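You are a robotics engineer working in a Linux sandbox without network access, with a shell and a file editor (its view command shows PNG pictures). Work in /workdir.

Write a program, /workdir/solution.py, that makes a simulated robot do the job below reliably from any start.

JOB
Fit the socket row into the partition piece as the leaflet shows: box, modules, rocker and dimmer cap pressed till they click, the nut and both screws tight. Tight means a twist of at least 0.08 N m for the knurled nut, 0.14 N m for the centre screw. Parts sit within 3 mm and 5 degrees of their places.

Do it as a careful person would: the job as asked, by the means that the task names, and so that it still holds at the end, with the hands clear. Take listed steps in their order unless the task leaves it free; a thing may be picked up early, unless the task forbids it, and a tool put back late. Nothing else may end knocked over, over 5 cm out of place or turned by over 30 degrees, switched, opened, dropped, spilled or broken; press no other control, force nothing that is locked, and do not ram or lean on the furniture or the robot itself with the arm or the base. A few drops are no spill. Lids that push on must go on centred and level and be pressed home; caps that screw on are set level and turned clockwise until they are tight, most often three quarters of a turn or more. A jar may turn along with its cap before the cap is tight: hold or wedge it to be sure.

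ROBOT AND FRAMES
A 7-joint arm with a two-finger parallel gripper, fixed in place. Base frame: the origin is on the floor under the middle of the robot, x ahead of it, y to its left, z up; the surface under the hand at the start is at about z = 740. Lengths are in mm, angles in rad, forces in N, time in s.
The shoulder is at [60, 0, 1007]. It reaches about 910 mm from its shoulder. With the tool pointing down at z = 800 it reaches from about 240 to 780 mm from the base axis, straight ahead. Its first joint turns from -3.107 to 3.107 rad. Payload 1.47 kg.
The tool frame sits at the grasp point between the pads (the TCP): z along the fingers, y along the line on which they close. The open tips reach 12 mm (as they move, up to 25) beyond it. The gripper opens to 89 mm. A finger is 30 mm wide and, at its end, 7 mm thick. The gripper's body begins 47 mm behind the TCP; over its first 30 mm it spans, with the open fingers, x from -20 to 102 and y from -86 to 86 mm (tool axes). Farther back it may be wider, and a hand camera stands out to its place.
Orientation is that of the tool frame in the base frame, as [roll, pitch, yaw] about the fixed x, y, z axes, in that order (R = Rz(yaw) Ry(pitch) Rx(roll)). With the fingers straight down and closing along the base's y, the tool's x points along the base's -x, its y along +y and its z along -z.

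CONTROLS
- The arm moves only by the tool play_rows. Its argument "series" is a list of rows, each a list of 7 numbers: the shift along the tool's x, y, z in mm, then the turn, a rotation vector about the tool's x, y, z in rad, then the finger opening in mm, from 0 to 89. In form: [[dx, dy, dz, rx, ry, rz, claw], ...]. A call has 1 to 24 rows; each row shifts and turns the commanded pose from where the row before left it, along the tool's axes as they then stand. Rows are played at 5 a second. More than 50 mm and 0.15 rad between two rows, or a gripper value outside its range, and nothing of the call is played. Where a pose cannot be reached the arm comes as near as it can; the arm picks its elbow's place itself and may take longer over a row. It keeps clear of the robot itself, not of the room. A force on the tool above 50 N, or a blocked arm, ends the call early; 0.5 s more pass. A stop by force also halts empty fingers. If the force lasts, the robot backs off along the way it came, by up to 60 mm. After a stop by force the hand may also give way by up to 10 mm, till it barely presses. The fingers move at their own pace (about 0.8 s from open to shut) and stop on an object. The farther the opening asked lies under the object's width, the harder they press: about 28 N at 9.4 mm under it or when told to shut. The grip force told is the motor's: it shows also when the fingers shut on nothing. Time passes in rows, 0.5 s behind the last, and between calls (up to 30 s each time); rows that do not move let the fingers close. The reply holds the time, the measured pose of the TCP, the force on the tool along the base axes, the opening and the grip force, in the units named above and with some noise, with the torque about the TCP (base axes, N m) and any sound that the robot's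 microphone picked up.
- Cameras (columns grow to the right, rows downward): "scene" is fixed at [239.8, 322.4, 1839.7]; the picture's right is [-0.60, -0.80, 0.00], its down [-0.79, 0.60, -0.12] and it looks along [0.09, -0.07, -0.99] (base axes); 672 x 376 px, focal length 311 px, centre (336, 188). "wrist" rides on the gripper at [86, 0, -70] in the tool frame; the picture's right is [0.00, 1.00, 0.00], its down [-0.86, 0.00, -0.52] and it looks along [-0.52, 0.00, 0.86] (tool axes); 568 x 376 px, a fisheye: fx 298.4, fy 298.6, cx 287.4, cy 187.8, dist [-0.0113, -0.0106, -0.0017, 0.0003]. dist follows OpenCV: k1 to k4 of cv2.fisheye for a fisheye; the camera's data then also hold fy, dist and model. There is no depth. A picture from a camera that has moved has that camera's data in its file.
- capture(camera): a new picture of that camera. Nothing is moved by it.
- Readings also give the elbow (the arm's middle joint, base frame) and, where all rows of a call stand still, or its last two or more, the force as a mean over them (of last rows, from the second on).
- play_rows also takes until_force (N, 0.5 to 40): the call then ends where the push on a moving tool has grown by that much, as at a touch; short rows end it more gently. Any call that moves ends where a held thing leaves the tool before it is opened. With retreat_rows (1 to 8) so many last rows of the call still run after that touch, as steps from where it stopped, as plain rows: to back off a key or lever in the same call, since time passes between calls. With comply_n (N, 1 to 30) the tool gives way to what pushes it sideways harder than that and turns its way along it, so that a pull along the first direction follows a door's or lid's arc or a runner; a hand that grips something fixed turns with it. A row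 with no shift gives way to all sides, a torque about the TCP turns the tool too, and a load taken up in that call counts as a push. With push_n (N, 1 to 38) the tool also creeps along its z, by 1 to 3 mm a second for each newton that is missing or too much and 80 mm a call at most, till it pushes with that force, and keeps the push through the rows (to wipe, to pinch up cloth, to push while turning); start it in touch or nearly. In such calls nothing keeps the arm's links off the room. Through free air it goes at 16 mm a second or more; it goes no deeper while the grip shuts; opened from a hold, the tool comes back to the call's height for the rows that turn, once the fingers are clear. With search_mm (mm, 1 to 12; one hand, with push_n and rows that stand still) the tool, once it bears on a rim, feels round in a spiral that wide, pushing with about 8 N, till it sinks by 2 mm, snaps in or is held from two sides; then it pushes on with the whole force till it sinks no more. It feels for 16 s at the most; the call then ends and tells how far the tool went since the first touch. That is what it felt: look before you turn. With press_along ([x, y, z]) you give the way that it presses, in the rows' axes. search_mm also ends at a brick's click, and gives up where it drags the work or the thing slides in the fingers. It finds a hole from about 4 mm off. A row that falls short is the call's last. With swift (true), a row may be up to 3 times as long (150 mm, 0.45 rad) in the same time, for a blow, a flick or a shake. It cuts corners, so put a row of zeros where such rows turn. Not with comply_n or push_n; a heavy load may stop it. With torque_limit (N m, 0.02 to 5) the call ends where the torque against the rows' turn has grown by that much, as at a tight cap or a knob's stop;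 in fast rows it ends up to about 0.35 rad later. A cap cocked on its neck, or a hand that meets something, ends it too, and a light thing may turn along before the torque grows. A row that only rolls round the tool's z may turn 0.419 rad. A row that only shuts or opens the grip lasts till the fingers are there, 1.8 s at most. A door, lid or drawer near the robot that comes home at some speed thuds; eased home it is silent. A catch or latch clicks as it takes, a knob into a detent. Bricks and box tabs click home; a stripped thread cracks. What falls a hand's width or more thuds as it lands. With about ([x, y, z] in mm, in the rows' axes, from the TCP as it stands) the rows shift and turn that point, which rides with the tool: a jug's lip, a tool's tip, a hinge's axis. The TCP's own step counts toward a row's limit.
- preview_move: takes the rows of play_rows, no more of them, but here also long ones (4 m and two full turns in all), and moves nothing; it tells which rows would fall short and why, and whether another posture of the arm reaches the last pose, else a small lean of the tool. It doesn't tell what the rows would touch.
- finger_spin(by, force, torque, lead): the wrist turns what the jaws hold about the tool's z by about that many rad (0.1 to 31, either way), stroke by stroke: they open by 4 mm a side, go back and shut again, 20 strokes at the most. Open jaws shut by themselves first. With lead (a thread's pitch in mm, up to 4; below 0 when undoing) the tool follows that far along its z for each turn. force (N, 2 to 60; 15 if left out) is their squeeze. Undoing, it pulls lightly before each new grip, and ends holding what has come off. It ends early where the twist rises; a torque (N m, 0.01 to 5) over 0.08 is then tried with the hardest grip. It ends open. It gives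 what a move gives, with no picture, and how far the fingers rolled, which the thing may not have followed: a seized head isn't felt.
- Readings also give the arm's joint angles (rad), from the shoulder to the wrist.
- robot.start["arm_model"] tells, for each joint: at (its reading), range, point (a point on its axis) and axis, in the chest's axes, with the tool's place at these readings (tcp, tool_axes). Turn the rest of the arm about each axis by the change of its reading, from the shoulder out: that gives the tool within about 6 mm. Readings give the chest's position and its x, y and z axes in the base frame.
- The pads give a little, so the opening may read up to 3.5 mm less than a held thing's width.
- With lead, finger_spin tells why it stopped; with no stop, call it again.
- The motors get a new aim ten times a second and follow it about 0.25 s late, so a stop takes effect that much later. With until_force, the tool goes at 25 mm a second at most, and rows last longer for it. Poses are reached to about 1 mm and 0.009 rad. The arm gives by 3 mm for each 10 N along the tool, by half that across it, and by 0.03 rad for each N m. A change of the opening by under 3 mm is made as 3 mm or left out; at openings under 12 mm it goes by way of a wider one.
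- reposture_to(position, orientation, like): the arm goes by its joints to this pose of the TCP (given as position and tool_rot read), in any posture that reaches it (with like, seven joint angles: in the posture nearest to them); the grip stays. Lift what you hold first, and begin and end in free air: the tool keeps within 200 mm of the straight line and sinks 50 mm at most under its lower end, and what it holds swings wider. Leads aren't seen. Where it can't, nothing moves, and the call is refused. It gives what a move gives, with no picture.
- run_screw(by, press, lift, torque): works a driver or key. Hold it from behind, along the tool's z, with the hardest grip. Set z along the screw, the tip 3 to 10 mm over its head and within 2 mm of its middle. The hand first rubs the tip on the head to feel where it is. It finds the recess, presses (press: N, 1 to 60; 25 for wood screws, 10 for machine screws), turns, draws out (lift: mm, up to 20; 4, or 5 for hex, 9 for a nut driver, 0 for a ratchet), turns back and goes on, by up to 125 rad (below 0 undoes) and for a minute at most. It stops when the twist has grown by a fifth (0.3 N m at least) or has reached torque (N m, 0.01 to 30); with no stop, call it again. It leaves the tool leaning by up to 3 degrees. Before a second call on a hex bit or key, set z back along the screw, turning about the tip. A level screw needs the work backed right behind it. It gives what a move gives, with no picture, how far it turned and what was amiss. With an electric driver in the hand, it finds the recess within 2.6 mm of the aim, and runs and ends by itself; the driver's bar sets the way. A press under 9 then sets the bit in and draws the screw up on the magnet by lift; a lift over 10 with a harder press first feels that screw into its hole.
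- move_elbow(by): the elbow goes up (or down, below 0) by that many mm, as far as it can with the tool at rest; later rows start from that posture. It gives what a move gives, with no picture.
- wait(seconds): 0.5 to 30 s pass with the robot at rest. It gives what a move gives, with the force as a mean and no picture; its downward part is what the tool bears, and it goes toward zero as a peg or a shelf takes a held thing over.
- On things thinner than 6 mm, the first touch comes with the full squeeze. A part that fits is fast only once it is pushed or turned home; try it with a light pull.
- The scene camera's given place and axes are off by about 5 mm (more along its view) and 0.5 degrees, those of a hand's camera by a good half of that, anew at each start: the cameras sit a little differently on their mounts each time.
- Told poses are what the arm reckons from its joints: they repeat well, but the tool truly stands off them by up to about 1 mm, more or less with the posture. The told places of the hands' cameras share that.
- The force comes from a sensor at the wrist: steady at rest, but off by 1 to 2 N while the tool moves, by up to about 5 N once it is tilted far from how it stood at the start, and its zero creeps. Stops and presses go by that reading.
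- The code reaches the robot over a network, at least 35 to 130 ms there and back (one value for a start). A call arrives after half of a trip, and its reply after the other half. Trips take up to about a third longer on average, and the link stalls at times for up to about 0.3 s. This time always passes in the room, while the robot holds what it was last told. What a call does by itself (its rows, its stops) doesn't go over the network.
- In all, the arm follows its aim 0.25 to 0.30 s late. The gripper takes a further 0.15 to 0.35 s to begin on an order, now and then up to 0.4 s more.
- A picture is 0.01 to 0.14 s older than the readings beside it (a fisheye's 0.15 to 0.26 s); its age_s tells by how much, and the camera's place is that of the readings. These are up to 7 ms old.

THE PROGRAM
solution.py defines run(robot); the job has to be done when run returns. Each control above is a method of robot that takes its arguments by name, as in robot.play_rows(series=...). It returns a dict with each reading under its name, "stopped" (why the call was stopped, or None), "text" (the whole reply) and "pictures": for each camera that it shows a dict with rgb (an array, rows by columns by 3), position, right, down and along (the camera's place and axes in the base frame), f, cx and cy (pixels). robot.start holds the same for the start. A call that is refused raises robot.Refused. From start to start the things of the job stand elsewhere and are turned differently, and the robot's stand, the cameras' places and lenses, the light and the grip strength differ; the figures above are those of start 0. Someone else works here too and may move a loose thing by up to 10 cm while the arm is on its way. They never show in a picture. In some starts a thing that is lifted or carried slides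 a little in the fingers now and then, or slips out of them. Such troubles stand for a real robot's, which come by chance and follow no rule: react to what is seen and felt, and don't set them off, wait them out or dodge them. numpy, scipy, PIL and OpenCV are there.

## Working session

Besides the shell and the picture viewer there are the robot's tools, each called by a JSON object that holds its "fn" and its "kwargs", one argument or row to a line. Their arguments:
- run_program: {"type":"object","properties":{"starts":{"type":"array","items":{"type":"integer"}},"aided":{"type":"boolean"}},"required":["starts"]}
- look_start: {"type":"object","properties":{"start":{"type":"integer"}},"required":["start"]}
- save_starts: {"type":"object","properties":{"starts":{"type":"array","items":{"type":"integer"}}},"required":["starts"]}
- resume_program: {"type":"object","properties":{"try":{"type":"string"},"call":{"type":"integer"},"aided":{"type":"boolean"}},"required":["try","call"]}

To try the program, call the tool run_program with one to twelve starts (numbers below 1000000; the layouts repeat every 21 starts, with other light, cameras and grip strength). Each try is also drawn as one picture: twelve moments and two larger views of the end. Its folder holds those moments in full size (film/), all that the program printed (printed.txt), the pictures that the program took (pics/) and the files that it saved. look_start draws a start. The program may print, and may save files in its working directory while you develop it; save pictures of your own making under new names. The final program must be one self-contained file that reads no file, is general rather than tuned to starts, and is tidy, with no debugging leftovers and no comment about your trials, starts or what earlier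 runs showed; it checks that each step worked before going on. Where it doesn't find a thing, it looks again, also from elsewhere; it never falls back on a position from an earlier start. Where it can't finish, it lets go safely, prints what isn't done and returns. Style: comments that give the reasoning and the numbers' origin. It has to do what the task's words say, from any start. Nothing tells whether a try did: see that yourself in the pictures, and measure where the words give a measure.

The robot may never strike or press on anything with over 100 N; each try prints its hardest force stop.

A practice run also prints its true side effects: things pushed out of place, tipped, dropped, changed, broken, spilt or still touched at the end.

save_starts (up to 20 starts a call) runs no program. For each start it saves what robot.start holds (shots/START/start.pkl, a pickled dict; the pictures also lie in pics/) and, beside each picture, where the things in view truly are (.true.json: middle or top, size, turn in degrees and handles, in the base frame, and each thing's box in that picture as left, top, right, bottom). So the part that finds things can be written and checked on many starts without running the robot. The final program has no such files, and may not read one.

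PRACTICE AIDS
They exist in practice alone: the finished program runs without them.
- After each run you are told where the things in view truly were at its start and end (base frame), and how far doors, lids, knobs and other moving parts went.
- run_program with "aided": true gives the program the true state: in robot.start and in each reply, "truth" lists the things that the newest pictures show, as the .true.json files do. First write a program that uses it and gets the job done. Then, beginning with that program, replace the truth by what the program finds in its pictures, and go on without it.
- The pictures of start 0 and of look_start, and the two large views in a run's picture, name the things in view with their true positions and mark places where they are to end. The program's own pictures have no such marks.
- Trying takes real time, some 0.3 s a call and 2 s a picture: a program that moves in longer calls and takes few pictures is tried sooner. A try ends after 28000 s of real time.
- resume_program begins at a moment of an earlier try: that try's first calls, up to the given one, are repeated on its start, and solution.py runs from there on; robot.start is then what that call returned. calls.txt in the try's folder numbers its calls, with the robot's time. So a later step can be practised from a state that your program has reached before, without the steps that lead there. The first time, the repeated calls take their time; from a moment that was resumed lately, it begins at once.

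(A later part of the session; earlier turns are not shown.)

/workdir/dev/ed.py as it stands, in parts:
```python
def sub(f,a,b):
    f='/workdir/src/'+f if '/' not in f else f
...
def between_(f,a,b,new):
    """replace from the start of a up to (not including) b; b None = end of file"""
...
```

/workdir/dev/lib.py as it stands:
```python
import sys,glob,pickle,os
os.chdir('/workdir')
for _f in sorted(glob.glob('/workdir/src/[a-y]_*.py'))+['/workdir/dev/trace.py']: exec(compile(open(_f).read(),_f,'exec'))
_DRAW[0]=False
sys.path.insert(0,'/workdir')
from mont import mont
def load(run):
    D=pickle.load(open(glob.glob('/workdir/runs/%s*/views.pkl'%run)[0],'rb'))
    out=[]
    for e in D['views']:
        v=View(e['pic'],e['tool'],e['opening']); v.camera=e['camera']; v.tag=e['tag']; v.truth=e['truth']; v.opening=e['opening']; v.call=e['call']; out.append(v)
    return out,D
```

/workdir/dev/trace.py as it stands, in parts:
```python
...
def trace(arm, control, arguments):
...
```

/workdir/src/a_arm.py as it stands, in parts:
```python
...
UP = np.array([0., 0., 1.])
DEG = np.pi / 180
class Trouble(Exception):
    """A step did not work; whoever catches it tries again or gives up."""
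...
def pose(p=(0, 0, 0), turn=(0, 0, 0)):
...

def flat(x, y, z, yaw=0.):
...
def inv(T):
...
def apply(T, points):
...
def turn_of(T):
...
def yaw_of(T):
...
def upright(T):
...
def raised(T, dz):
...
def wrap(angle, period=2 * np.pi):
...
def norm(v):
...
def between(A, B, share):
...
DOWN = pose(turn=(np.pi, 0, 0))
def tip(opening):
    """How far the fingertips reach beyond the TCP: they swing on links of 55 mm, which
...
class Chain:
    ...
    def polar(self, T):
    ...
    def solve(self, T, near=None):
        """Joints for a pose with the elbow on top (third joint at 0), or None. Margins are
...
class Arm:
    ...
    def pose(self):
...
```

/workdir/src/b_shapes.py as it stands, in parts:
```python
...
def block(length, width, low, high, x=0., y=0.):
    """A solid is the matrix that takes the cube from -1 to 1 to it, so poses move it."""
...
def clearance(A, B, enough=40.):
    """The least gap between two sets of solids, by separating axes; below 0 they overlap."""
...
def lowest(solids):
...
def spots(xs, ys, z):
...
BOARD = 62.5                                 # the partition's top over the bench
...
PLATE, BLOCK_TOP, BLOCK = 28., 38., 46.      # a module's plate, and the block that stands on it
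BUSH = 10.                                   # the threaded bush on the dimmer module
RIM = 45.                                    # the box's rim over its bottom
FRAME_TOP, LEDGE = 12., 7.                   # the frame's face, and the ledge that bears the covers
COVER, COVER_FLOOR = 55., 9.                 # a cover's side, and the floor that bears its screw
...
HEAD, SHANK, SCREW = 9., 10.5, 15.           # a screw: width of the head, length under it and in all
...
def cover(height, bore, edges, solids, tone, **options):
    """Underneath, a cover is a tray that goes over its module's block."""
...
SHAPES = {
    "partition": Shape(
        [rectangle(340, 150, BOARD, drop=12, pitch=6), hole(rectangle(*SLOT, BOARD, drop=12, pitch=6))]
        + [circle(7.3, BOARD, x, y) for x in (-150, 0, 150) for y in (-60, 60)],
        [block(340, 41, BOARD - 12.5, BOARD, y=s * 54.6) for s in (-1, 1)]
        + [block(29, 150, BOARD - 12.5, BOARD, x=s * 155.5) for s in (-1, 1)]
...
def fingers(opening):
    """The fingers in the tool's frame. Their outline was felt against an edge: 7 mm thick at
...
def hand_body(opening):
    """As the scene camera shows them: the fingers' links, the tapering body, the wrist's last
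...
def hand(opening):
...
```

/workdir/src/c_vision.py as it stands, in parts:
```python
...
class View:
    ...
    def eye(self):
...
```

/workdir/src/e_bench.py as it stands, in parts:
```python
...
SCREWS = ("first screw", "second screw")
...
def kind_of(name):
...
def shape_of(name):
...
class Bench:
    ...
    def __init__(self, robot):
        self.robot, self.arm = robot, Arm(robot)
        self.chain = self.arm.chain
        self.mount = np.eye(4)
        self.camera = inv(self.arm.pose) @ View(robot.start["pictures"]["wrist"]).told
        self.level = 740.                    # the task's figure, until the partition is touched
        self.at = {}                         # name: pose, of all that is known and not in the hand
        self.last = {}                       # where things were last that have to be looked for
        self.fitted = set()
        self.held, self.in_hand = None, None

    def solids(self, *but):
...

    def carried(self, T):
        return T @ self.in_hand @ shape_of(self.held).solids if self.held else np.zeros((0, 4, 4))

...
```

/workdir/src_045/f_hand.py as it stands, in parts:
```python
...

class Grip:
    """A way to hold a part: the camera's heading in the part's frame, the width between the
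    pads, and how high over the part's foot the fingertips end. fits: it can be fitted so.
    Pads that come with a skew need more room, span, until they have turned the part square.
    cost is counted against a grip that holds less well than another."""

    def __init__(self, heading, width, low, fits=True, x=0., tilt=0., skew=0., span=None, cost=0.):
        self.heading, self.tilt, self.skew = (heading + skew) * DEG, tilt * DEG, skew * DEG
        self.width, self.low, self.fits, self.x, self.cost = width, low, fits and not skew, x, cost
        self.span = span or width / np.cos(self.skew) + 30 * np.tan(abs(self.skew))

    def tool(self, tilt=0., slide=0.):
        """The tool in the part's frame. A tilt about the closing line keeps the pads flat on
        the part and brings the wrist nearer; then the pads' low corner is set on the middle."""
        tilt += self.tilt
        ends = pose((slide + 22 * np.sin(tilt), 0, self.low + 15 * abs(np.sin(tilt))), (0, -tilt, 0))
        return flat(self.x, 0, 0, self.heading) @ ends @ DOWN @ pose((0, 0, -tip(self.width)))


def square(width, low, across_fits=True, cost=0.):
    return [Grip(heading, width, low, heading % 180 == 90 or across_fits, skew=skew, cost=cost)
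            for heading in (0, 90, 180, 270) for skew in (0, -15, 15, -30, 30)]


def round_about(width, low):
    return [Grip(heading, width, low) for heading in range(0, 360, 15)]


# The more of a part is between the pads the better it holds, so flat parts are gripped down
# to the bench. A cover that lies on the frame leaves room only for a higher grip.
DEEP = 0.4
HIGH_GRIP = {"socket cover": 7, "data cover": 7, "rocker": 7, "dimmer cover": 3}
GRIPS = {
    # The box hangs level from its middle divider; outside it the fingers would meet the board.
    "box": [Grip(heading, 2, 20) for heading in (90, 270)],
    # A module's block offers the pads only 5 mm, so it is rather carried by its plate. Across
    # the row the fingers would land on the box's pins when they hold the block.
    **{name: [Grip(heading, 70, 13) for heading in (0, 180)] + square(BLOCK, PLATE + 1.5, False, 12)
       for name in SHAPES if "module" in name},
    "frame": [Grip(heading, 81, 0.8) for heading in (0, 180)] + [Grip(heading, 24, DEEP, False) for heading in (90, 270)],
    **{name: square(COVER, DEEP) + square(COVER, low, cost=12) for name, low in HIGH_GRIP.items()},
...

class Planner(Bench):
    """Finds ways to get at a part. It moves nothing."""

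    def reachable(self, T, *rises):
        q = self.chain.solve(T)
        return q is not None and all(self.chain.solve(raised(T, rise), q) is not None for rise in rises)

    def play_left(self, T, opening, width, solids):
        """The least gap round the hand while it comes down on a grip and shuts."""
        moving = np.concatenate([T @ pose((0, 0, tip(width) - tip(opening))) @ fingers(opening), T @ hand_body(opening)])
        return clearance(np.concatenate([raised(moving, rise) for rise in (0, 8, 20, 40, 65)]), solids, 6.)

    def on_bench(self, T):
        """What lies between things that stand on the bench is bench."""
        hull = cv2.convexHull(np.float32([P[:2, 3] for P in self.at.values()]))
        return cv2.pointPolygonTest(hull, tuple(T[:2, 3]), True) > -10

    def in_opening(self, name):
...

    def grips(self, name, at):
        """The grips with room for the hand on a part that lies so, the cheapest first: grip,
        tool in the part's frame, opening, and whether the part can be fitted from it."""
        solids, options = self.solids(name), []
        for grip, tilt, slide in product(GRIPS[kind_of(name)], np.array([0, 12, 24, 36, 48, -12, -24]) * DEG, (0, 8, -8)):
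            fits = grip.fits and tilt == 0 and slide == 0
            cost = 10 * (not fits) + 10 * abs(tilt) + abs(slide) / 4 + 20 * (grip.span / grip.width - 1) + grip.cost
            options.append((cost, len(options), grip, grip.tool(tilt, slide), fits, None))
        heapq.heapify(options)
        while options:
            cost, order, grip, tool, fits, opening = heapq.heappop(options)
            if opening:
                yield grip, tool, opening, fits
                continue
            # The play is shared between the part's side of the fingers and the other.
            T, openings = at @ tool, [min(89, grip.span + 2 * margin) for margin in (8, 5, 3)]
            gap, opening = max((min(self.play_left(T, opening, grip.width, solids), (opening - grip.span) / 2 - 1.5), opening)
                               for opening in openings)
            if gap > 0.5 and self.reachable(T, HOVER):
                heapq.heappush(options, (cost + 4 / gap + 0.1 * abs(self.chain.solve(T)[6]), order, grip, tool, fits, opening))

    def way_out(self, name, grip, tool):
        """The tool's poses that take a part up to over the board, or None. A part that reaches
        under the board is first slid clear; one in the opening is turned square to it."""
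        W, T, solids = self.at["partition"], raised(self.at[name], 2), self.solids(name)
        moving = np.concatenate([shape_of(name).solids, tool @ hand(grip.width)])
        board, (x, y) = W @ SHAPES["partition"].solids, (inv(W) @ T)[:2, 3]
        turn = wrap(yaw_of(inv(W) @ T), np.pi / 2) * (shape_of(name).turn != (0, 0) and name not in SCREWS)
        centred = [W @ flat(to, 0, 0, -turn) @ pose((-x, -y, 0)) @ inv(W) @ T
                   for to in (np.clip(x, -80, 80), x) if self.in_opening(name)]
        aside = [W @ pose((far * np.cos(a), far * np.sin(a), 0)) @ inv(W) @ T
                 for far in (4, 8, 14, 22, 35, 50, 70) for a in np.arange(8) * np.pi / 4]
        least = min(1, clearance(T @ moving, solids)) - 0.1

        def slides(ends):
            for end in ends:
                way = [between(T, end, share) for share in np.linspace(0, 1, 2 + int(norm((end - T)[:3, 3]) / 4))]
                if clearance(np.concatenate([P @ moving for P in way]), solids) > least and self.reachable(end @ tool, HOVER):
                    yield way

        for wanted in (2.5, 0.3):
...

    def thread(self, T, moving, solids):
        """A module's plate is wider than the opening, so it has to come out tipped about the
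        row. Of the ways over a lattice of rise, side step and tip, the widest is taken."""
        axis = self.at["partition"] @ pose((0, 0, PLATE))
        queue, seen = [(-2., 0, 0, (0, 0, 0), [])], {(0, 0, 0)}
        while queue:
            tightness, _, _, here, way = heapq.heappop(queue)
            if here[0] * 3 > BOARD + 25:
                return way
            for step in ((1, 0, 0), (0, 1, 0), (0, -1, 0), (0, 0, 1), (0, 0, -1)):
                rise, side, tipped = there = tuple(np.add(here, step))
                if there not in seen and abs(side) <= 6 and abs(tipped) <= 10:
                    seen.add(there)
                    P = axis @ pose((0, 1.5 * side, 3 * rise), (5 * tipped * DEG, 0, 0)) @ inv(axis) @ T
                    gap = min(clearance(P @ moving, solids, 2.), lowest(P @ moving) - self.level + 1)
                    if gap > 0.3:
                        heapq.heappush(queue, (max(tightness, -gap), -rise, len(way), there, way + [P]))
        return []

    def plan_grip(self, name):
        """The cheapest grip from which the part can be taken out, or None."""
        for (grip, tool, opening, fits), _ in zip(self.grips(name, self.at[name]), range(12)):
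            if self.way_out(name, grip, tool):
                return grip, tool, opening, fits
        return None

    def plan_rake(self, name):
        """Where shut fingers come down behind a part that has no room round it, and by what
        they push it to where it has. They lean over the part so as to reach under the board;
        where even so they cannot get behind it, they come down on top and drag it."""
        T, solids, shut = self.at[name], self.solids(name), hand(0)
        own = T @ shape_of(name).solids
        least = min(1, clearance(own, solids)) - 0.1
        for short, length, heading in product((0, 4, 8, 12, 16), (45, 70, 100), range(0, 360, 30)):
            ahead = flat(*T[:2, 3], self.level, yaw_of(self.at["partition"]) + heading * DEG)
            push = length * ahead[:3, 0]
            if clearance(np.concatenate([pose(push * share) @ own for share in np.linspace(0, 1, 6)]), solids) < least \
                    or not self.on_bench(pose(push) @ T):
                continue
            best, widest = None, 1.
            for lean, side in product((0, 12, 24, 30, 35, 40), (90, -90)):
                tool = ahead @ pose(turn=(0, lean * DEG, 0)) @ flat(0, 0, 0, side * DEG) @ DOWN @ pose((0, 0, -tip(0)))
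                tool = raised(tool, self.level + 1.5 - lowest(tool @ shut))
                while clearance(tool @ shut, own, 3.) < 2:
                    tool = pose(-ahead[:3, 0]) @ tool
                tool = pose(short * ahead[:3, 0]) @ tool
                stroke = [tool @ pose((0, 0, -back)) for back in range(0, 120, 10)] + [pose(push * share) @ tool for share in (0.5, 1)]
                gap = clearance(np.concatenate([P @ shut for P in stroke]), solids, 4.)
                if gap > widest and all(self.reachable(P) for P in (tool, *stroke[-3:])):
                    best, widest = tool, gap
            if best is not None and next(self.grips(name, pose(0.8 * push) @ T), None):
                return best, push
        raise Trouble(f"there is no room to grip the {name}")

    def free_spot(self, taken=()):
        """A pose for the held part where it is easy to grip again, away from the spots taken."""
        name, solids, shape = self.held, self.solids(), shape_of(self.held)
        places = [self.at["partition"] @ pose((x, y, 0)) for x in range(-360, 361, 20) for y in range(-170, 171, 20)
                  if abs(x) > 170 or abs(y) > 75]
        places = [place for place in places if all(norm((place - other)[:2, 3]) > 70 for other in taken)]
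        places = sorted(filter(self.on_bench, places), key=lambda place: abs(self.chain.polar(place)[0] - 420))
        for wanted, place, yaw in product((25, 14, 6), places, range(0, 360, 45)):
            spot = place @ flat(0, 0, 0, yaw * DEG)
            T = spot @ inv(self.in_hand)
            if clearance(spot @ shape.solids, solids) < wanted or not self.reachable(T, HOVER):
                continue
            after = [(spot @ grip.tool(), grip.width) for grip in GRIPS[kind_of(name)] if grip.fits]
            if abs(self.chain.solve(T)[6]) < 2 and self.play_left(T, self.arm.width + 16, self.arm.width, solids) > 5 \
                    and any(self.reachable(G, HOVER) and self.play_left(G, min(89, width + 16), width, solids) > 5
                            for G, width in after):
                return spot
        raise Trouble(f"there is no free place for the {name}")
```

```bash
cd /workdir && for d in runs/04[0-5]_*; do echo "$d: $(grep -a -h -E 'TROUBLE|FAILED|ALL DONE' $d/printed.txt | cut -c1-70 | uniq | head -6 | tr '\n' ';')"; done; cat dev/why.sh; cat dev/q2.py
```

```text
runs/040_start22: 
runs/041_start22: 
runs/042_start22: 
runs/043_start22: 
runs/044_start23: TROUBLE a thing slipped out of the fingers;TROUBLE the frame is not found;FAILED the frame the frame is not found;
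runs/044_start30: TROUBLE the first screw could not be picked up;TROUBLE a part lies under the opening;TROUBLE the first screw could not be picked up;TROUBLE a part lies under the opening;TROUBLE the first screw could not be picked up;TROUBLE a part lies under the opening;
runs/044_start32: TROUBLE reposture_to was refused: it found no way there; nothing moved;ALL DONE;
runs/044_start33: TROUBLE the switch module does not click;TROUBLE a thing slipped out of the fingers;ALL DONE;
runs/044_start36: TROUBLE a thing slipped out of the fingers;TROUBLE the dimmer module is not found;FAILED the dimmer module the dimmer module is not found;
runs/044_start39: TROUBLE a thing slipped out of the fingers;ALL DONE;
runs/045_start42: TROUBLE a thing slipped out of the fingers;TROUBLE the bit finds no recess;ALL DONE;
runs/045_start43: TROUBLE a thing slipped out of the fingers;TROUBLE the switch module is not found;FAILED the switch module the switch module is not found;
runs/045_start44: TROUBLE the power module does not go into its place;TROUBLE a thing slipped out of the fingers;TROUBLE the dimmer cover is not found;FAILED the dimmer cover the dimmer cover is not found;
runs/045_start45: TROUBLE a thing slipped out of the fingers;TROUBLE the box is not found;FAILED the box the box is not found;
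runs/045_start46: ALL DONE;
runs/045_start47: TROUBLE a thing slipped out of the fingers;TROUBLE the cap is not found;FAILED the cap the cap is not found;
runs/045_start48: TROUBLE the dimmer cover slipped out of the fingers;TROUBLE the dimmer cover is not found;FAILED the dimmer cover the dimmer cover is not found;
runs/045_start49: TROUBLE there is no room to grip the nut;TROUBLE a part lies under the opening;TROUBLE there is no room to grip the nut;TROUBLE a part lies under the opening;TROUBLE there is no room to grip the nut;TROUBLE a part lies under the opening;
runs/045_start50: TROUBLE a thing slipped out of the fingers;TROUBLE the power module is not found;FAILED the power module the power module is not found;
runs/045_start51: ALL DONE;
runs/045_start52: TROUBLE the bit finds no recess;ALL DONE;
runs/045_start53: TROUBLE a thing slipped out of the fingers;TROUBLE the dimmer cover slipped out of the fingers;TROUBLE the dimmer cover is not found;FAILED the dimmer cover the dimmer cover is not found;
#!/bin/bash
# why.sh run pattern nlines
for f in /workdir/runs/$1*/trace.txt; do grep -v -E "^   (fit|squared)" $f | sed -e 's/ j3 [-0-9.]*//; s/stops so far: [0-9]*, the hardest at [0-9]* N//; s/; the commanded pose is now the measured one//; s/.press_along.: \[[^]]*\]//' | grep -m${4:-2} -B${3:-5} -E "$2" | cut -c1-150 | sed "1s|^|== $(basename $(dirname $f))\n|"; done
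# tumbled finder on the drop sets
from lib import *
import time
def middle(sh): return np.array([0,0,sh.height/2+(2.5 if sh.length>280 and sh.height>40 else 0)])
only=os.environ.get('ONLY'); fresh=os.environ.get('FRESH')
END={('046_start46',6):((586,487,747),180),('046_start46',7):((582,300,847),None),('046_start46',8):((552,286,855),None),('047_start44',2):((612,16,747),180),('047_start42',5):((618,364,751),180),('047_start48',3):((633,26,744),0),('047_start48',4):((407,-187,750),90),('046_start52',8):((627,-51,754),None)}
SKIP={('047_start44',5),('046_start46',9),('046_start51',9),('046_start51',10),('046_start52',9),('047_start48',0)}
_tm=Survey.tumbled_matches
for run in sys.argv[1:]:
    V,D=load(run); L=pickle.load(open(glob.glob('runs/%s*/drops.pkl'%run)[0],'rb')); fixed={}
    cache='/workdir/dev/fixed_%s.pkl'%run
    old=pickle.load(open(cache,'rb')) if os.path.exists(cache) else {}
    for k,e in enumerate(L):
        name=e['name']
        if name in SCREWS: continue
        at=dict(e['at']); at.update(fixed); at.pop(name,None)
        if only and str(k) not in only.split(','):
            if name in old: fixed[name]=old[name]
            continue
        views=[V[i].meter(at['partition']) for i in e['views']]
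        t=time.time(); frame=flat(*e['was'][:2,3],e['level'],yaw_of(at['partition']))
        S=Survey(views,frame,(240,240),float(np.clip(SHAPES[name].length/20,1.5,3.5))); solids=np.concatenate([P@shape_of(n).solids for n,P in at.items()])
        fx=np.concatenate([P@shape_of(n).solids for n,P in at.items() if n in e['fitted'] or n=='partition'])
        S.cover(at['leaflet']@SHAPES['leaflet'].solids,[(shape_of(n),P) for n,P in at.items()])
        gf='/workdir/dev/cache/g_%s_%d.pkl'%(run,k)
        if fresh or not os.path.exists(gf): pickle.dump(_tm(S,SHAPES[name].tumbled),open(gf,'wb'))
        G=pickle.load(open(gf,'rb')); S.tumbled_matches=lambda sh:G
        T=S.find_tumbled(name,solids,fx); sh=SHAPES[name]; tr=e['truth']; fits=S.debug
        if (run,k) in END: tr=dict(centre=END[run,k][0],tilt=END[run,k][1])
        if (run,k) in SKIP: tr=None
        s='%s %2d %-14s'%(run[-2:],k,name)
        f=max(fits,key=lambda f:f.merit); P=f.pose
        c=apply(P,middle(sh)); tilt=np.arccos(np.clip(P[2,2],-1,1))/DEG
        rivals=[p.merit for p in fits if norm(apply(p.pose,middle(sh))-c)>8 or abs(p.pose[:3,2]@P[:3,2]-1)>0.1]
        s+=' merit %.2f sh %.2f next %.2f tilt %3.0f'%(f.merit,f.share,max(rivals,default=0),tilt)
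        s+=(' err %.0f tilt %s'%(norm(c-tr['centre']),tr['tilt']) if tr else ' (not in view)')
        if tr:
            tt=tilt if tr['tilt'] is None else tr['tilt']; dt=min(abs(tilt-tt),abs(180-tilt-tt) if name=='nut' else 99)
            r=[i for i,P in enumerate(G) if norm(apply(P,middle(sh))-tr['centre'])<12 and abs(np.arccos(np.clip(P[2,2],-1,1))/DEG-tt)<20]
            bad=norm(c-tr['centre'])>4 or dt>5
            s+=' rank %s'%(r[0] if r else '-')+(' BAD (%.0f off)'%norm((tr['centre']-e['was'][:3,3])[:2]) if bad else '')
            if not bad: fixed[name]=f.pose if T is None else T
            else: fixed[name]=pose((0,0,-500))@P
        print(s,'%.0fs'%(time.time()-t),flush=True)
    if not only: pickle.dump(fixed,open(cache,'wb'))
```

```bash
cd /workdir && for d in runs/04[4-7]_* runs/03[7-9]_*; do python3 - "$d" <<'E'
import sys,re
d=sys.argv[1]
try: L=open(d+'/trace.txt').read().split('\n')
except: sys.exit()
n=0;last=''
out=[]
for l in L:
    if l.startswith('grip '): last=l.split(' heading')[0][5:]
    if l.startswith('TROUBLE') and 'slipped' in l: out.append(last)
if out: print(d,out)
E
done; cat dev/lib.py dev/ed.py dev/plan.py dev/c30.py tr.sh
```

```text
runs/044_start23 ['dimmer module']
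runs/044_start33 ['socket cover']
runs/044_start36 ['dimmer module', 'dimmer module']
runs/044_start39 ['switch module', 'dimmer module']
runs/045_start42 ['second screw']
runs/045_start43 ['switch module']
runs/045_start44 ['dimmer cover']
runs/045_start45 ['box']
runs/045_start47 ['cap']
runs/045_start48 ['dimmer cover']
runs/045_start50 ['power module']
runs/045_start53 ['switch module', 'socket cover', 'dimmer cover']
runs/046_start51 ['first screw']
runs/037_start23 ['frame']
runs/037_start30 ['power module', 'data module']
runs/037_start33 ['power module']
runs/037_start36 ['dimmer module', 'dimmer module']
runs/037_start39 ['dimmer module']
import sys,glob,pickle,os
os.chdir('/workdir')
for _f in sorted(glob.glob('/workdir/src/[a-y]_*.py'))+['/workdir/dev/trace.py']: exec(compile(open(_f).read(),_f,'exec'))
_DRAW[0]=False
sys.path.insert(0,'/workdir')
from mont import mont
def load(run):
    D=pickle.load(open(glob.glob('/workdir/runs/%s*/views.pkl'%run)[0],'rb'))
    out=[]
    for e in D['views']:
        v=View(e['pic'],e['tool'],e['opening']); v.camera=e['camera']; v.tag=e['tag']; v.truth=e['truth']; v.opening=e['opening']; v.call=e['call']; out.append(v)
    return out,D
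def sub(f,a,b):
    f='/workdir/src/'+f if '/' not in f else f
    s=open(f).read(); assert s.count(a)==1,(f,a[:60],s.count(a)); open(f,'w').write(s.replace(a,b))
def between_(f,a,b,new):
    """replace from the start of a up to (not including) b; b None = end of file"""
    f='/workdir/src/'+f if '/' not in f else f
    s=open(f).read(); assert s.count(a)==1,(f,a,s.count(a)); i=s.index(a); j=s.index(b,i+1) if b else len(s); open(f,'w').write(s[:i]+new+s[j:])
from lib import *
import time
WORLDS=pickle.load(open('/workdir/dev/worlds.pkl','rb'))
START=pickle.load(open('/workdir/shots/0/start.pkl','rb'))
class R: start=START
def job(s):
    b=Job(R); W,at=WORLDS[s]; b.level=739.8; b.at['partition']=W
    ren={'screw 1':SCREWS[0],'screw 2':SCREWS[1],'cross screwdriver':'hand driver'}
    for n,T in at.items():
        n=ren.get(n,n)
        if kind_of(n) in SHAPES and n!='partition': b.at[n]=T
    for n in('driver','tool block'): b.at[n]=W@pose((-440,100,0))
    b.at['strip']=W@pose((300,68,0)); b.arm.reply=dict(START)
    return b
def rel(b,n):
    T=inv(b.at['partition'])@b.at[n]; return '(%.0f,%.0f,%.0f°)'%(T[0,3],T[1,3],yaw_of(T)/DEG)
if __name__=='__main__':
  for s in map(int,sys.argv[1:]) if sys.argv[1:] else range(20):
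    b=job(s); W=b.at['partition']; t0=time.time()
    inside=sorted([n for n in (*PARTS,*SCREWS) if n in b.at and b.in_opening(n)],key=lambda n:-shape_of(n).height)
    msg=[]
    for n in list(inside)+["box","power module","data module","switch module","dimmer module","frame","socket cover","data cover",*SCREWS,"driver","rocker","dimmer cover","nut","cap"]:
        if n not in b.at: continue
        tag='*' if n in inside else ''
        try:
            p=b.plan_grip(n)
            if p is None:
                T,push=b.plan_rake(n); msg.append('%s%s RAKE lean%.0f %s'%(n,rel(b,n),lean_of(T)/DEG,(inv(W)[:3,:3]@push)[:2])); b.at[n]=pose(push)@b.at[n]; p=b.plan_grip(n)
            g,tool,op,fits=p; way=b.way_out(n,g,tool)
            if (not fits and n!='frame' and (g.span>g.width or lean_of(tool)>.5)) or tag or len(way)>2: msg.append('%s%s%s %s h%.0f lean%.0f op%.0f way%d'%(tag,n,rel(b,n),'fit' if fits else 'stage',g.heading/DEG,lean_of(tool)/DEG,op,len(way)))
            if not fits or tag:
                b.held,b.in_hand=n,inv(tool); b.arm.reply['width']=g.width; b.lose(n); b.at[n]=b.free_spot(); b.held=None
                if not b.plan_grip(n)[3]: msg.append(n+' STAGED BADLY')
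        except Trouble as t: msg.append('%s%s %s'%(tag,n,t)); b.held=None
        if tag: inside.remove(n)
        elif n in SEATS: b.at[n]=W@SEATS[n].pose
        elif n!='driver': b.at.pop(n,0)
    print(s,'%.0fs'%(time.time()-t0),'; '.join(msg),flush=True)
from lib import *
exec(open('/workdir/dev/aid.py').read())
class R: start=None
import glob
f=sorted(glob.glob('/workdir/runs/045_start49/state_trouble*'))[0]; print(f)
d,ch,aim,op,n=pickle.load(open(f,'rb'))
b=Job.__new__(Job); b.__dict__.update(d); b.chain=Chain.__new__(Chain); b.chain.__dict__.update(ch)
W=b.at['partition']
for k,T in b.at.items(): print(k,(inv(W)@T)[:3,3],round(yaw_of(inv(W)@T)/DEG))
print(len(list(b.grips('nut',b.at['nut']))))
#!/bin/bash
cut -c1-${2:-170} /workdir/runs/$1*/trace.txt | grep -E '^[^ ]|heard|stopped in row [0-9]+: [^Fi]|finger_spin' | sed 's/j3 [-0-9.]*//'
```

```bash
cd /workdir && for s in 42 44 46 48 51 52 53; do echo == $s; awk '/^grip dimmer cover/{p=1} /== saved the dimmer cover|is not found/{p=0} p' runs/045_start$s/trace.txt | grep -E '^(landed|searched|in hand|dimmer cover off|TROUBLE|grip)' | cut -c1-110 | head -14; done; for r in 046_start46 047_start42 047_start44; do grep -a -E "^dropped dimmer cover" runs/$r/trace.txt | cut -c1-100; done
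```

```text
== 42
grip dimmer cover heading 0.0 lean 0.0 opening 71.0 low 0.4 True
in hand [ 0.56  0.16 23.1 ] [ 0.03  0.1  -0.21]
in hand [ 0.4   0.16 23.27] [ 0.03  0.13 -0.2 ]
landed 5.698957722011528 [106.85   0.35  75.63]
in hand [ 0.72  0.12 28.36] [-0.04  0.06  0.48]
landed 5.201047630424 [106.52   0.66  75.13]
searched 0.0010476304239546153 [106.79   0.37  69.94]
in hand [ 0.83  0.05 28.31] [-0.04 -0.18  0.47]
dimmer cover off its place [-0.29  0.47 -0.3 ] [0.02 0.2  0.08] 0.9452054794520548
== 44
grip dimmer cover heading 180.0 lean 0.0 opening 71.0 low 0.4 True
in hand [ 0.18 -0.01 23.34] [  -0.57   -0.06 -179.91]
in hand [ 0.09 -0.04 23.49] [  -0.67   -0.08 -179.89]
landed 5.540355840454936 [107.06   0.17  75.51]
in hand [ 0.78  0.09 28.21] [  -0.64   -0.16 -178.99]
landed 5.310904996956765 [106.22  -0.11  75.28]
searched 3.2109049969567423 [107.87  -3.33  73.19]
TROUBLE a thing slipped out of the fingers
== 46
grip dimmer cover heading 90.0 lean 0.0 opening 71.0 low 0.4 True
in hand [ 0.16  0.16 22.94] [ 0.06  0.13 90.29]
in hand [ 0.17  0.09 22.92] [ 0.06  0.15 90.4 ]
landed 5.350784115110059 [106.77   0.78  75.37]
in hand [ 0.11  0.15 28.03] [ 0.18  0.23 90.5 ]
landed 0.14705029119261326 [106.92   0.88  70.17]
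in hand [ 0.09  0.13 28.08] [ 0.21  0.23 90.55]
dimmer cover off its place [ 0.1  -0.06 -0.6 ] [-0.12 -0.14 -0.05] 0.9583333333333334
== 48
grip dimmer cover heading 90.0 lean 0.0 opening 71.0 low 0.4 True
in hand [ 0.19  0.03 23.16] [ 0.08  0.09 90.06]
in hand [ 0.16  0.12 23.17] [ 0.04  0.03 89.98]
landed 5.717797418291752 [106.08   0.32  75.73]
TROUBLE the dimmer cover slipped out of the fingers
== 51
grip dimmer cover heading 0.0 lean 0.0 opening 71.0 low 0.4 True
in hand [ 0.24  0.1  22.7 ] [ 0.04  0.24 -0.33]
in hand [ 0.24  0.11 22.75] [ 0.05  0.25 -0.42]
landed 5.478606467957661 [107.22  -0.68  75.44]
in hand [ 0.28  0.12 28.37] [ 0.02  0.21 -0.12]
landed 5.163372035807583 [106.31  -0.43  75.13]
searched 0.26337203580760615 [106.64  -0.68  70.23]
in hand [ 0.17  0.06 28.55] [ 0.01  0.17 -0.06]
dimmer cover off its place [-0.6   0.36 -0.76] [ 0.07 -0.02 -0.34] 0.9722222222222222
== 52
grip dimmer cover heading 90.0 lean 0.0 opening 71.0 low 0.4 True
in hand [ 0.33 -0.12 22.92] [-0.1  -0.08 90.  ]
in hand [ 0.24 -0.12 23.03] [-0.11 -0.08 89.96]
landed 5.178663115951508 [106.18   0.05  75.17]
in hand [ 0.21 -0.08 28.13] [-0.21  0.19 90.07]
landed 4.675429129410759 [106.91  -0.24  74.67]
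searched -0.32457087058924117 [106.17   0.04  69.67]
in hand [-0.08 -0.06 28.34] [-0.07  0.3  90.11]
dimmer cover off its place [-0.14 -0.07 -0.62] [ 0.1  -0.04  1.03] 0.9722222222222222
== 53
grip dimmer cover heading 90.0 lean 0.0 opening 71.0 low 0.4 True
in hand [-0.02  0.15 22.86] [ 0.25  0.17 89.59]
in hand [-0.1   0.15 22.92] [ 0.28  0.16 89.53]
landed 5.9536442312431745 [106.38  -0.55  75.98]
TROUBLE the dimmer cover slipped out of the fingers
dropped dimmer cover [568.25 284.16 883.5 ] None
dropped dimmer cover [453.69 426.52 910.26] {'name': 'dimmer cover', 'centre': [565.0, 533.0, 744.0]
dropped dimmer cover [634.65  35.86 887.74] {'name': 'dimmer cover', 'centre': [642.0, 55.0, 759.0],
```

```bash
cd /workdir && cp -r src src_047 && cat > /tmp/e1.py <<'E'
import sys; sys.path.insert(0,'/workdir/dev')
from ed import *
between_('f_hand.py','class Grip:','class Planner(Bench):','''class Grip:
    """A way to hold a part: the tool in the part's frame, and the width between the pads. Pads that
    come with a skew need more room, span, until they have turned the part square. The hand comes and
    goes along out. fits: the part can be fitted so. cost counts against a grip that serves less well."""

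    def __init__(self, tool, width, span, cost, out=UP, skew=0., fits=False):
        self.tool, self.width, self.span, self.cost = tool, width, span, cost
        self.out, self.skew, self.fits = out, skew, fits

    def backed(self, by):
        return pose(by * self.out) @ self.tool


def from_above(headings, width, low, fits=True, x=0., tilt=0., skew=0., span=None, cost=0.):
    """Grips on an upright part, by the camera's heading in its frame and by how high over its foot
    the fingertips end. A lean about the closing line keeps the pads flat on the part and brings
    the wrist nearer; then the pads' low corner is set on the middle."""
    span, grips = span or width / np.cos(skew * DEG) + 30 * np.tan(abs(skew * DEG)), []
    for heading, lean, slide in product(headings, (0, 12, 24, 36, 48, -12, -24), (0, 8, -8)):
        angle, plain = (tilt + lean) * DEG, fits and not (lean or slide or skew)
        ends = pose((slide + 22 * np.sin(angle), 0, low + 15 * abs(np.sin(angle))), (0, -angle, 0))
        tool = flat(x, 0, 0, (heading + skew) * DEG) @ ends @ DOWN @ pose((0, 0, -tip(width)))
        extra = 10 * (not plain) + 10 * abs(lean * DEG) + abs(slide) / 4 + 20 * (span / width - 1)
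        grips.append(Grip(tool, width, span, cost + extra, skew=skew * DEG, fits=plain))
    return grips


# Headings: the fingers close across the row, along it, on any side, or all round.
ACROSS, ALONG, SIDES, ROUND = (0, 180), (90, 270), (0, 90, 180, 270), range(0, 360, 15)


def square(width, low, across_fits=True, cost=0.):
    return [grip for headings, skew in product((ACROSS, ALONG), (0, -15, 15, -30, 30))
            for grip in from_above(headings, width, low, headings == ALONG or across_fits, skew=skew, cost=cost)]


# The more of a part is between the pads the better it holds, so flat parts are gripped down
# to the bench. A cover that lies on the frame leaves room only for a higher grip.
DEEP = 0.4
HIGH_GRIP = {"socket cover": 7, "data cover": 7, "rocker": 7, "dimmer cover": 3}
MODULES = [name for name in SHAPES if "module" in name]
GRIPS = {
    # The box hangs level from its middle divider; outside it the fingers would meet the board.
    "box": from_above(ALONG, 2, 20),
    # A module's block offers the pads only 5 mm, so it is rather carried by its plate. Across
    # the row the fingers would land on the box's pins when they hold the block.
    **dict.fromkeys(MODULES, from_above(ACROSS, 70, 13) + square(BLOCK, PLATE + 1.5, False, 12)),
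    "frame": from_above(ACROSS, 81, 0.8) + from_above(ALONG, 24, DEEP, False),
    **{name: square(COVER, DEEP) + square(COVER, low, cost=12) for name, low in HIGH_GRIP.items()},
    "nut": from_above(ROUND, 21, DEEP), "cap": from_above(ROUND, 36, 4),
    # The head goes in the pads' corner, so that the shank stands clear of the fingers' side.
    # The tilt keeps the box on the hand's back off the frame when the screw is stood up.
    "screw": from_above([0], HEAD, 0, x=13.5, tilt=-5)
    + [grip for heading in ROUND for grip in from_above([heading], HEAD, 1, False, -3, span=HEAD + 8 * abs(np.sin(heading * DEG)))],
    # The driver often stands too far out for an upright hand. From the side the camera also sees its pad.
    "driver": [grip for tilt in (-30, -35, -40) for grip in from_above(ALONG, 42, 172, tilt=tilt)]}
GRIPS["dimmer module"] = GRIPS["dimmer module"] + from_above(SIDES, BUSH, BLOCK_TOP + 1.5, False, cost=5)

# Opposite faces by which a part can be pinched however it lies: headings, width, span, the
# faces' length, and from what height to what they reach.
FACES = {
    "box": [(ALONG, 2, 2, 60, 3, RIM - 3), (ACROSS, 73, 73, 60, 0, RIM)],
    "frame": [(ALONG, 24, 24, 46, 0, LEDGE), (ACROSS, 81, 81, 60, 0, FRAME_TOP)],
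    **dict.fromkeys(MODULES, [(SIDES, 70, 70, 70, PLATE - 1.5, PLATE), (SIDES, BLOCK, BLOCK, BLOCK, PLATE, PLATE + 6),
                              (ACROSS, 38, 38, 38, 0, PLATE - 4), (ALONG, 38, BLOCK, 38, 0, PLATE - 4)]),
    **{name: [(SIDES, COVER, COVER, COVER, 0, SHAPES[name].height)] for name in HIGH_GRIP},
    "nut": [(ROUND, 21, 21, 2, 0, 9)], "cap": [(ROUND, 36, 36, 2, 0, 20)], "screw": [],
    "driver": [(SIDES, 42, 42, 30, 140, 200)]}


def rests(shape):
    """The ways to put a part on the bench, each with its roll from upright in degrees. Let go with
    a small roll it falls upright; else it lands on a side from which the next grip rights it."""
    headings = ROUND if shape.turn == (0, 0) else SIDES if shape.length == shape.width else ACROSS
    turned = [(0, np.eye(4))] + [(roll, pose(turn=(roll * DEG, 0, 0)) @ flat(0, 0, 0, heading * DEG))
                                 for roll, heading in product((20, 35, 50, 65, 80, 95, 110, 135, 180), headings)]
    return np.array([roll for roll, _ in turned]), np.array([raised(T, -lowest(T @ shape.solids)) for _, T in turned])


def possible(rest, tool, width):
    """Which of these rests leave the hand over the bench and pointing down, if only a little."""
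    T = rest @ tool
    solids = T[:, None] @ hand(width)
    return ((solids[..., 2, 3] - np.abs(solids[..., 2, :3]).sum(-1)).min(1) > -1) & (T[:, 2, 2] < -0.17)


def pinches(name, at):
    """Grips from every side on a part that lies so, given over the bench. They cost the more, the
    farther from upright the part would have to be put down, and the less of it the pads cover."""
    rolls, rest = rests(shape_of(name))
    for headings, width, span, length, low, high in FACES[kind_of(name)]:
        face = spots(np.linspace(-length / 2, length / 2, 21), [0], 0)[:, None] + np.linspace(low, high, 5)[:, None] * UP
        for heading, lean, slide in product(headings, range(0, 360, 10), (0, 8, -8, 16, -16)):
            side = flat(0, 0, 0, heading * DEG)
            middle = pose((0, 0, (low + high) / 2), (0, lean * DEG, 0)) @ DOWN @ pose((slide, 0, -tip(width)))
            steep = -(at @ side @ middle)[2, 2]
            if steep < 0.4:
                continue
            deepest = min(16, (lowest(at @ side @ middle @ hand(width)) - 0.5) / steep)
            for short in (0, 4, 9, 16):
                tool = middle @ pose((0, 0, deepest - short))
                # A pad is 28 mm wide and long, and begins 3 mm from the fingertip.
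                x, _, z = apply(inv(tool), face.reshape(-1, 3)).T
                within = 14 - np.maximum(np.abs(x), np.abs(z - tip(width) + 17))
                if within.max() < 2:
                    break
                roll = rolls[possible(rest, side @ tool, width)].min(initial=200)
                lever = norm(face.reshape(-1, 3)[within > 0].mean(0) - face.mean((0, 1)))
                yield Grip(side @ tool, width, span, 20 + roll / 4 + 20 / within.max() + lever / 4 + 3 * (1 - steep), -(side @ tool)[:3, 2])


HOVER = 90.       # the tool looks from this far over a grip; the fingertips then clear the partition
NEAR = 40.        # and from this far it comes straight at the part


''')
between_('f_hand.py','    def play_left(','    def on_bench(','''    def elbow_room(self, T, solids):
        """Whether the arm reaches a pose, can rise from it, and touches nothing there."""
        if not self.reachable(T, HOVER):
            return False
        links = self.links(self.chain.solve(T))
        return min(clearance(links, solids), lowest(links) - self.level) > 0

    def play_left(self, T, opening, width, solids, out=UP):
        """The least gap round the hand while it comes at a grip and shuts."""
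        moving = np.concatenate([T @ pose((0, 0, tip(width) - tip(opening))) @ fingers(opening), T @ hand_body(opening)])
        way = [0 * out, 8 * out, 20 * out, NEAR * out, NEAR * out + 25 * UP]
        return clearance(np.concatenate([pose(back) @ moving for back in way]), solids, 6.)

''')
between_('f_hand.py','    def grips(self','    def thread(','''    def grips(self, name, at):
        """The grips with room for the hand on a part that lies so, the cheapest first, each with its opening."""
        solids, own = self.solids(name), at @ shape_of(name).solids
        grips = GRIPS[kind_of(name)] if upright(at) else []
        if not self.stands(at):
            grips = grips + list(pinches(name, raised(at, -self.level)))
        options = [(grip.cost, order, grip, None) for order, grip in enumerate(grips)]
        heapq.heapify(options)
        while options:
            cost, order, grip, opening = heapq.heappop(options)
            if opening:
                yield grip, opening
                continue
            T, out = at @ grip.tool, at[:3, :3] @ grip.out
            if lowest(T @ hand(grip.width)) < self.level - 1:
                continue
            # The play is shared between the part's side of the fingers and the other.
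            gap, opening = max((min(self.play_left(T, opening, grip.width, solids, out), (opening - grip.span) / 2 - 1.5,
                                    6 if grip.out is UP else self.play_left(T, opening, grip.width, own, out) - 1.5), opening)
                               for opening in {min(89, grip.span + 2 * margin) for margin in (8, 5, 3)})
            if gap > 0.5 and self.elbow_room(T, solids):
                heapq.heappush(options, (cost + 4 / gap + 0.1 * abs(self.chain.solve(T)[6]), order, grip, opening))

    def way_out(self, name, grip):
        """The tool's poses that take a part up to over the board, or None. A part that reaches
        under the board is first slid clear; one in the opening is turned square to it."""
        W, T, solids, tool = self.at["partition"], raised(self.at[name], 2), self.solids(name), grip.tool
        moving = np.concatenate([shape_of(name).solids, tool @ hand(grip.width)])
        board, (x, y) = W @ SHAPES["partition"].solids, (inv(W) @ T)[:2, 3]
        turn = wrap(yaw_of(inv(W) @ T), np.pi / 2) * (shape_of(name).turn != (0, 0) and name not in SCREWS)
        centred = [W @ flat(to, 0, 0, -turn) @ pose((-x, -y, 0)) @ inv(W) @ T
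                   for to in (np.clip(x, -80, 80), x) if self.in_opening(name)]
        aside = [W @ pose((far * np.cos(a), far * np.sin(a), 0)) @ inv(W) @ T
                 for far in (4, 8, 14, 22, 35, 50, 70) for a in np.arange(8) * np.pi / 4]
        least = min(1, clearance(T @ moving, solids)) - 0.1

        def slides(ends):
            for end in ends:
                way = [between(T, end, share) for share in np.linspace(0, 1, 2 + int(norm((end - T)[:3, 3]) / 4))]
                if clearance(np.concatenate([P @ moving for P in way]), solids) > least and self.reachable(end @ tool, HOVER):
                    yield way

        # A part that leans on the board has no gap to it to begin with.
        for wanted in (2.5, 0.3, min(0.3, clearance(T @ moving, board) - 0.3)):
            for way in slides([T, *centred, *aside]):
                if clearance(np.concatenate([raised(way[-1], rise) @ moving for rise in range(0, 64, 8)]), board) > wanted:
                    return [P @ tool for P in way]
        for way in slides(centred):
            way += self.thread(way[-1], moving, solids)
            if way[-1][2, 3] > self.level + BOARD and self.reachable(way[-1] @ tool, 20):
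                return [P @ tool for P in way]
        return None

''')
between_('f_hand.py','    def plan_grip(','    def plan_rake(','''    def plan_grip(self, name, failed=()):
        """The cheapest grip from which the part can be taken out and its opening, or None.
        Grips like those that have failed are tried last."""
        def tried(plan):
            return sum(norm(turn_of(inv(tool) @ plan[0].tool)) < 0.3 and norm((tool - plan[0].tool)[:3, 3]) < 3 for tool in failed) > 1

        plans = sorted(islice(self.grips(name, self.at[name]), 12), key=tried)
        return next((plan for plan in plans if self.way_out(name, plan[0])), None)

''')
between_('f_hand.py','    def free_spot(',None,'''    def free_spot(self, taken=()):
        """A pose for the held part, as near upright as the grip allows, where it is easy to grip
        again and away from the spots taken."""
        name, solids, shape = self.held, self.solids(), shape_of(self.held)
        places = [self.at["partition"] @ pose((x, y, 0)) for x in range(-360, 361, 20) for y in range(-170, 171, 20)
                  if abs(x) > 170 or abs(y) > 75]
        places = [place for place in places if all(norm((place - other)[:2, 3]) > 70 for other in taken)]
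        places = sorted(filter(self.on_bench, places), key=lambda place: abs(self.chain.polar(place)[0] - 420))
        tool, (rolls, rest), width = inv(self.in_hand), rests(shape), self.arm.width
        good = possible(rest, tool, self.gripped) | (rolls == 0) * self.grip.fits
        for roll in np.unique(rolls[good]):
            # Of rests with the same roll the one is taken where the hand stands steepest.
            lying = min(rest[good & (rolls == roll)], key=lambda T: (T @ tool)[2, 2])
            ground = np.concatenate([lying @ shape.solids, flat(0, 0, 0, yaw_of(lying)) @ shape.solids])
            for wanted, place, yaw in product((25, 14, 6), places, range(0, 360, 45)):
                spot = place @ flat(0, 0, 0, yaw * DEG)
                T = spot @ lying @ tool
                if clearance(spot @ ground, solids) < wanted or not self.elbow_room(T, solids) or abs(self.chain.solve(T)[6]) > 2:
                    continue
                after = [(spot @ flat(0, 0, 0, yaw_of(lying)) @ grip.tool, grip.width) for grip in GRIPS[kind_of(name)] if grip.fits]
                if self.play_left(T, width + 16, width, solids, (spot @ lying)[:3, :3] @ self.grip.out) > 5 and any(
                        self.reachable(G, HOVER) and self.play_left(G, min(89, wide + 16), wide, solids) > 5 for G, wide in after):
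                    return spot @ lying
        raise Trouble(f"there is no free place for the {name}")
''')
sub('e_bench.py','''    def carried(self, T):''','''    def stands(self, T):
        """Whether a pose is level on the bench."""
        return T[2, 2] > np.cos(2 * DEG) and T[2, 3] < self.level + 3

    def carried(self, T):''')
sub('e_bench.py','''        self.held, self.in_hand = None, None
''','''        self.held, self.in_hand = None, None  # the name of what is in the hand, and its pose from the tool
        self.grip, self.gripped = None, 0.   # how it was taken, and the opening then
''')
E
python3 /tmp/e1.py
```

```text
(no output)
```

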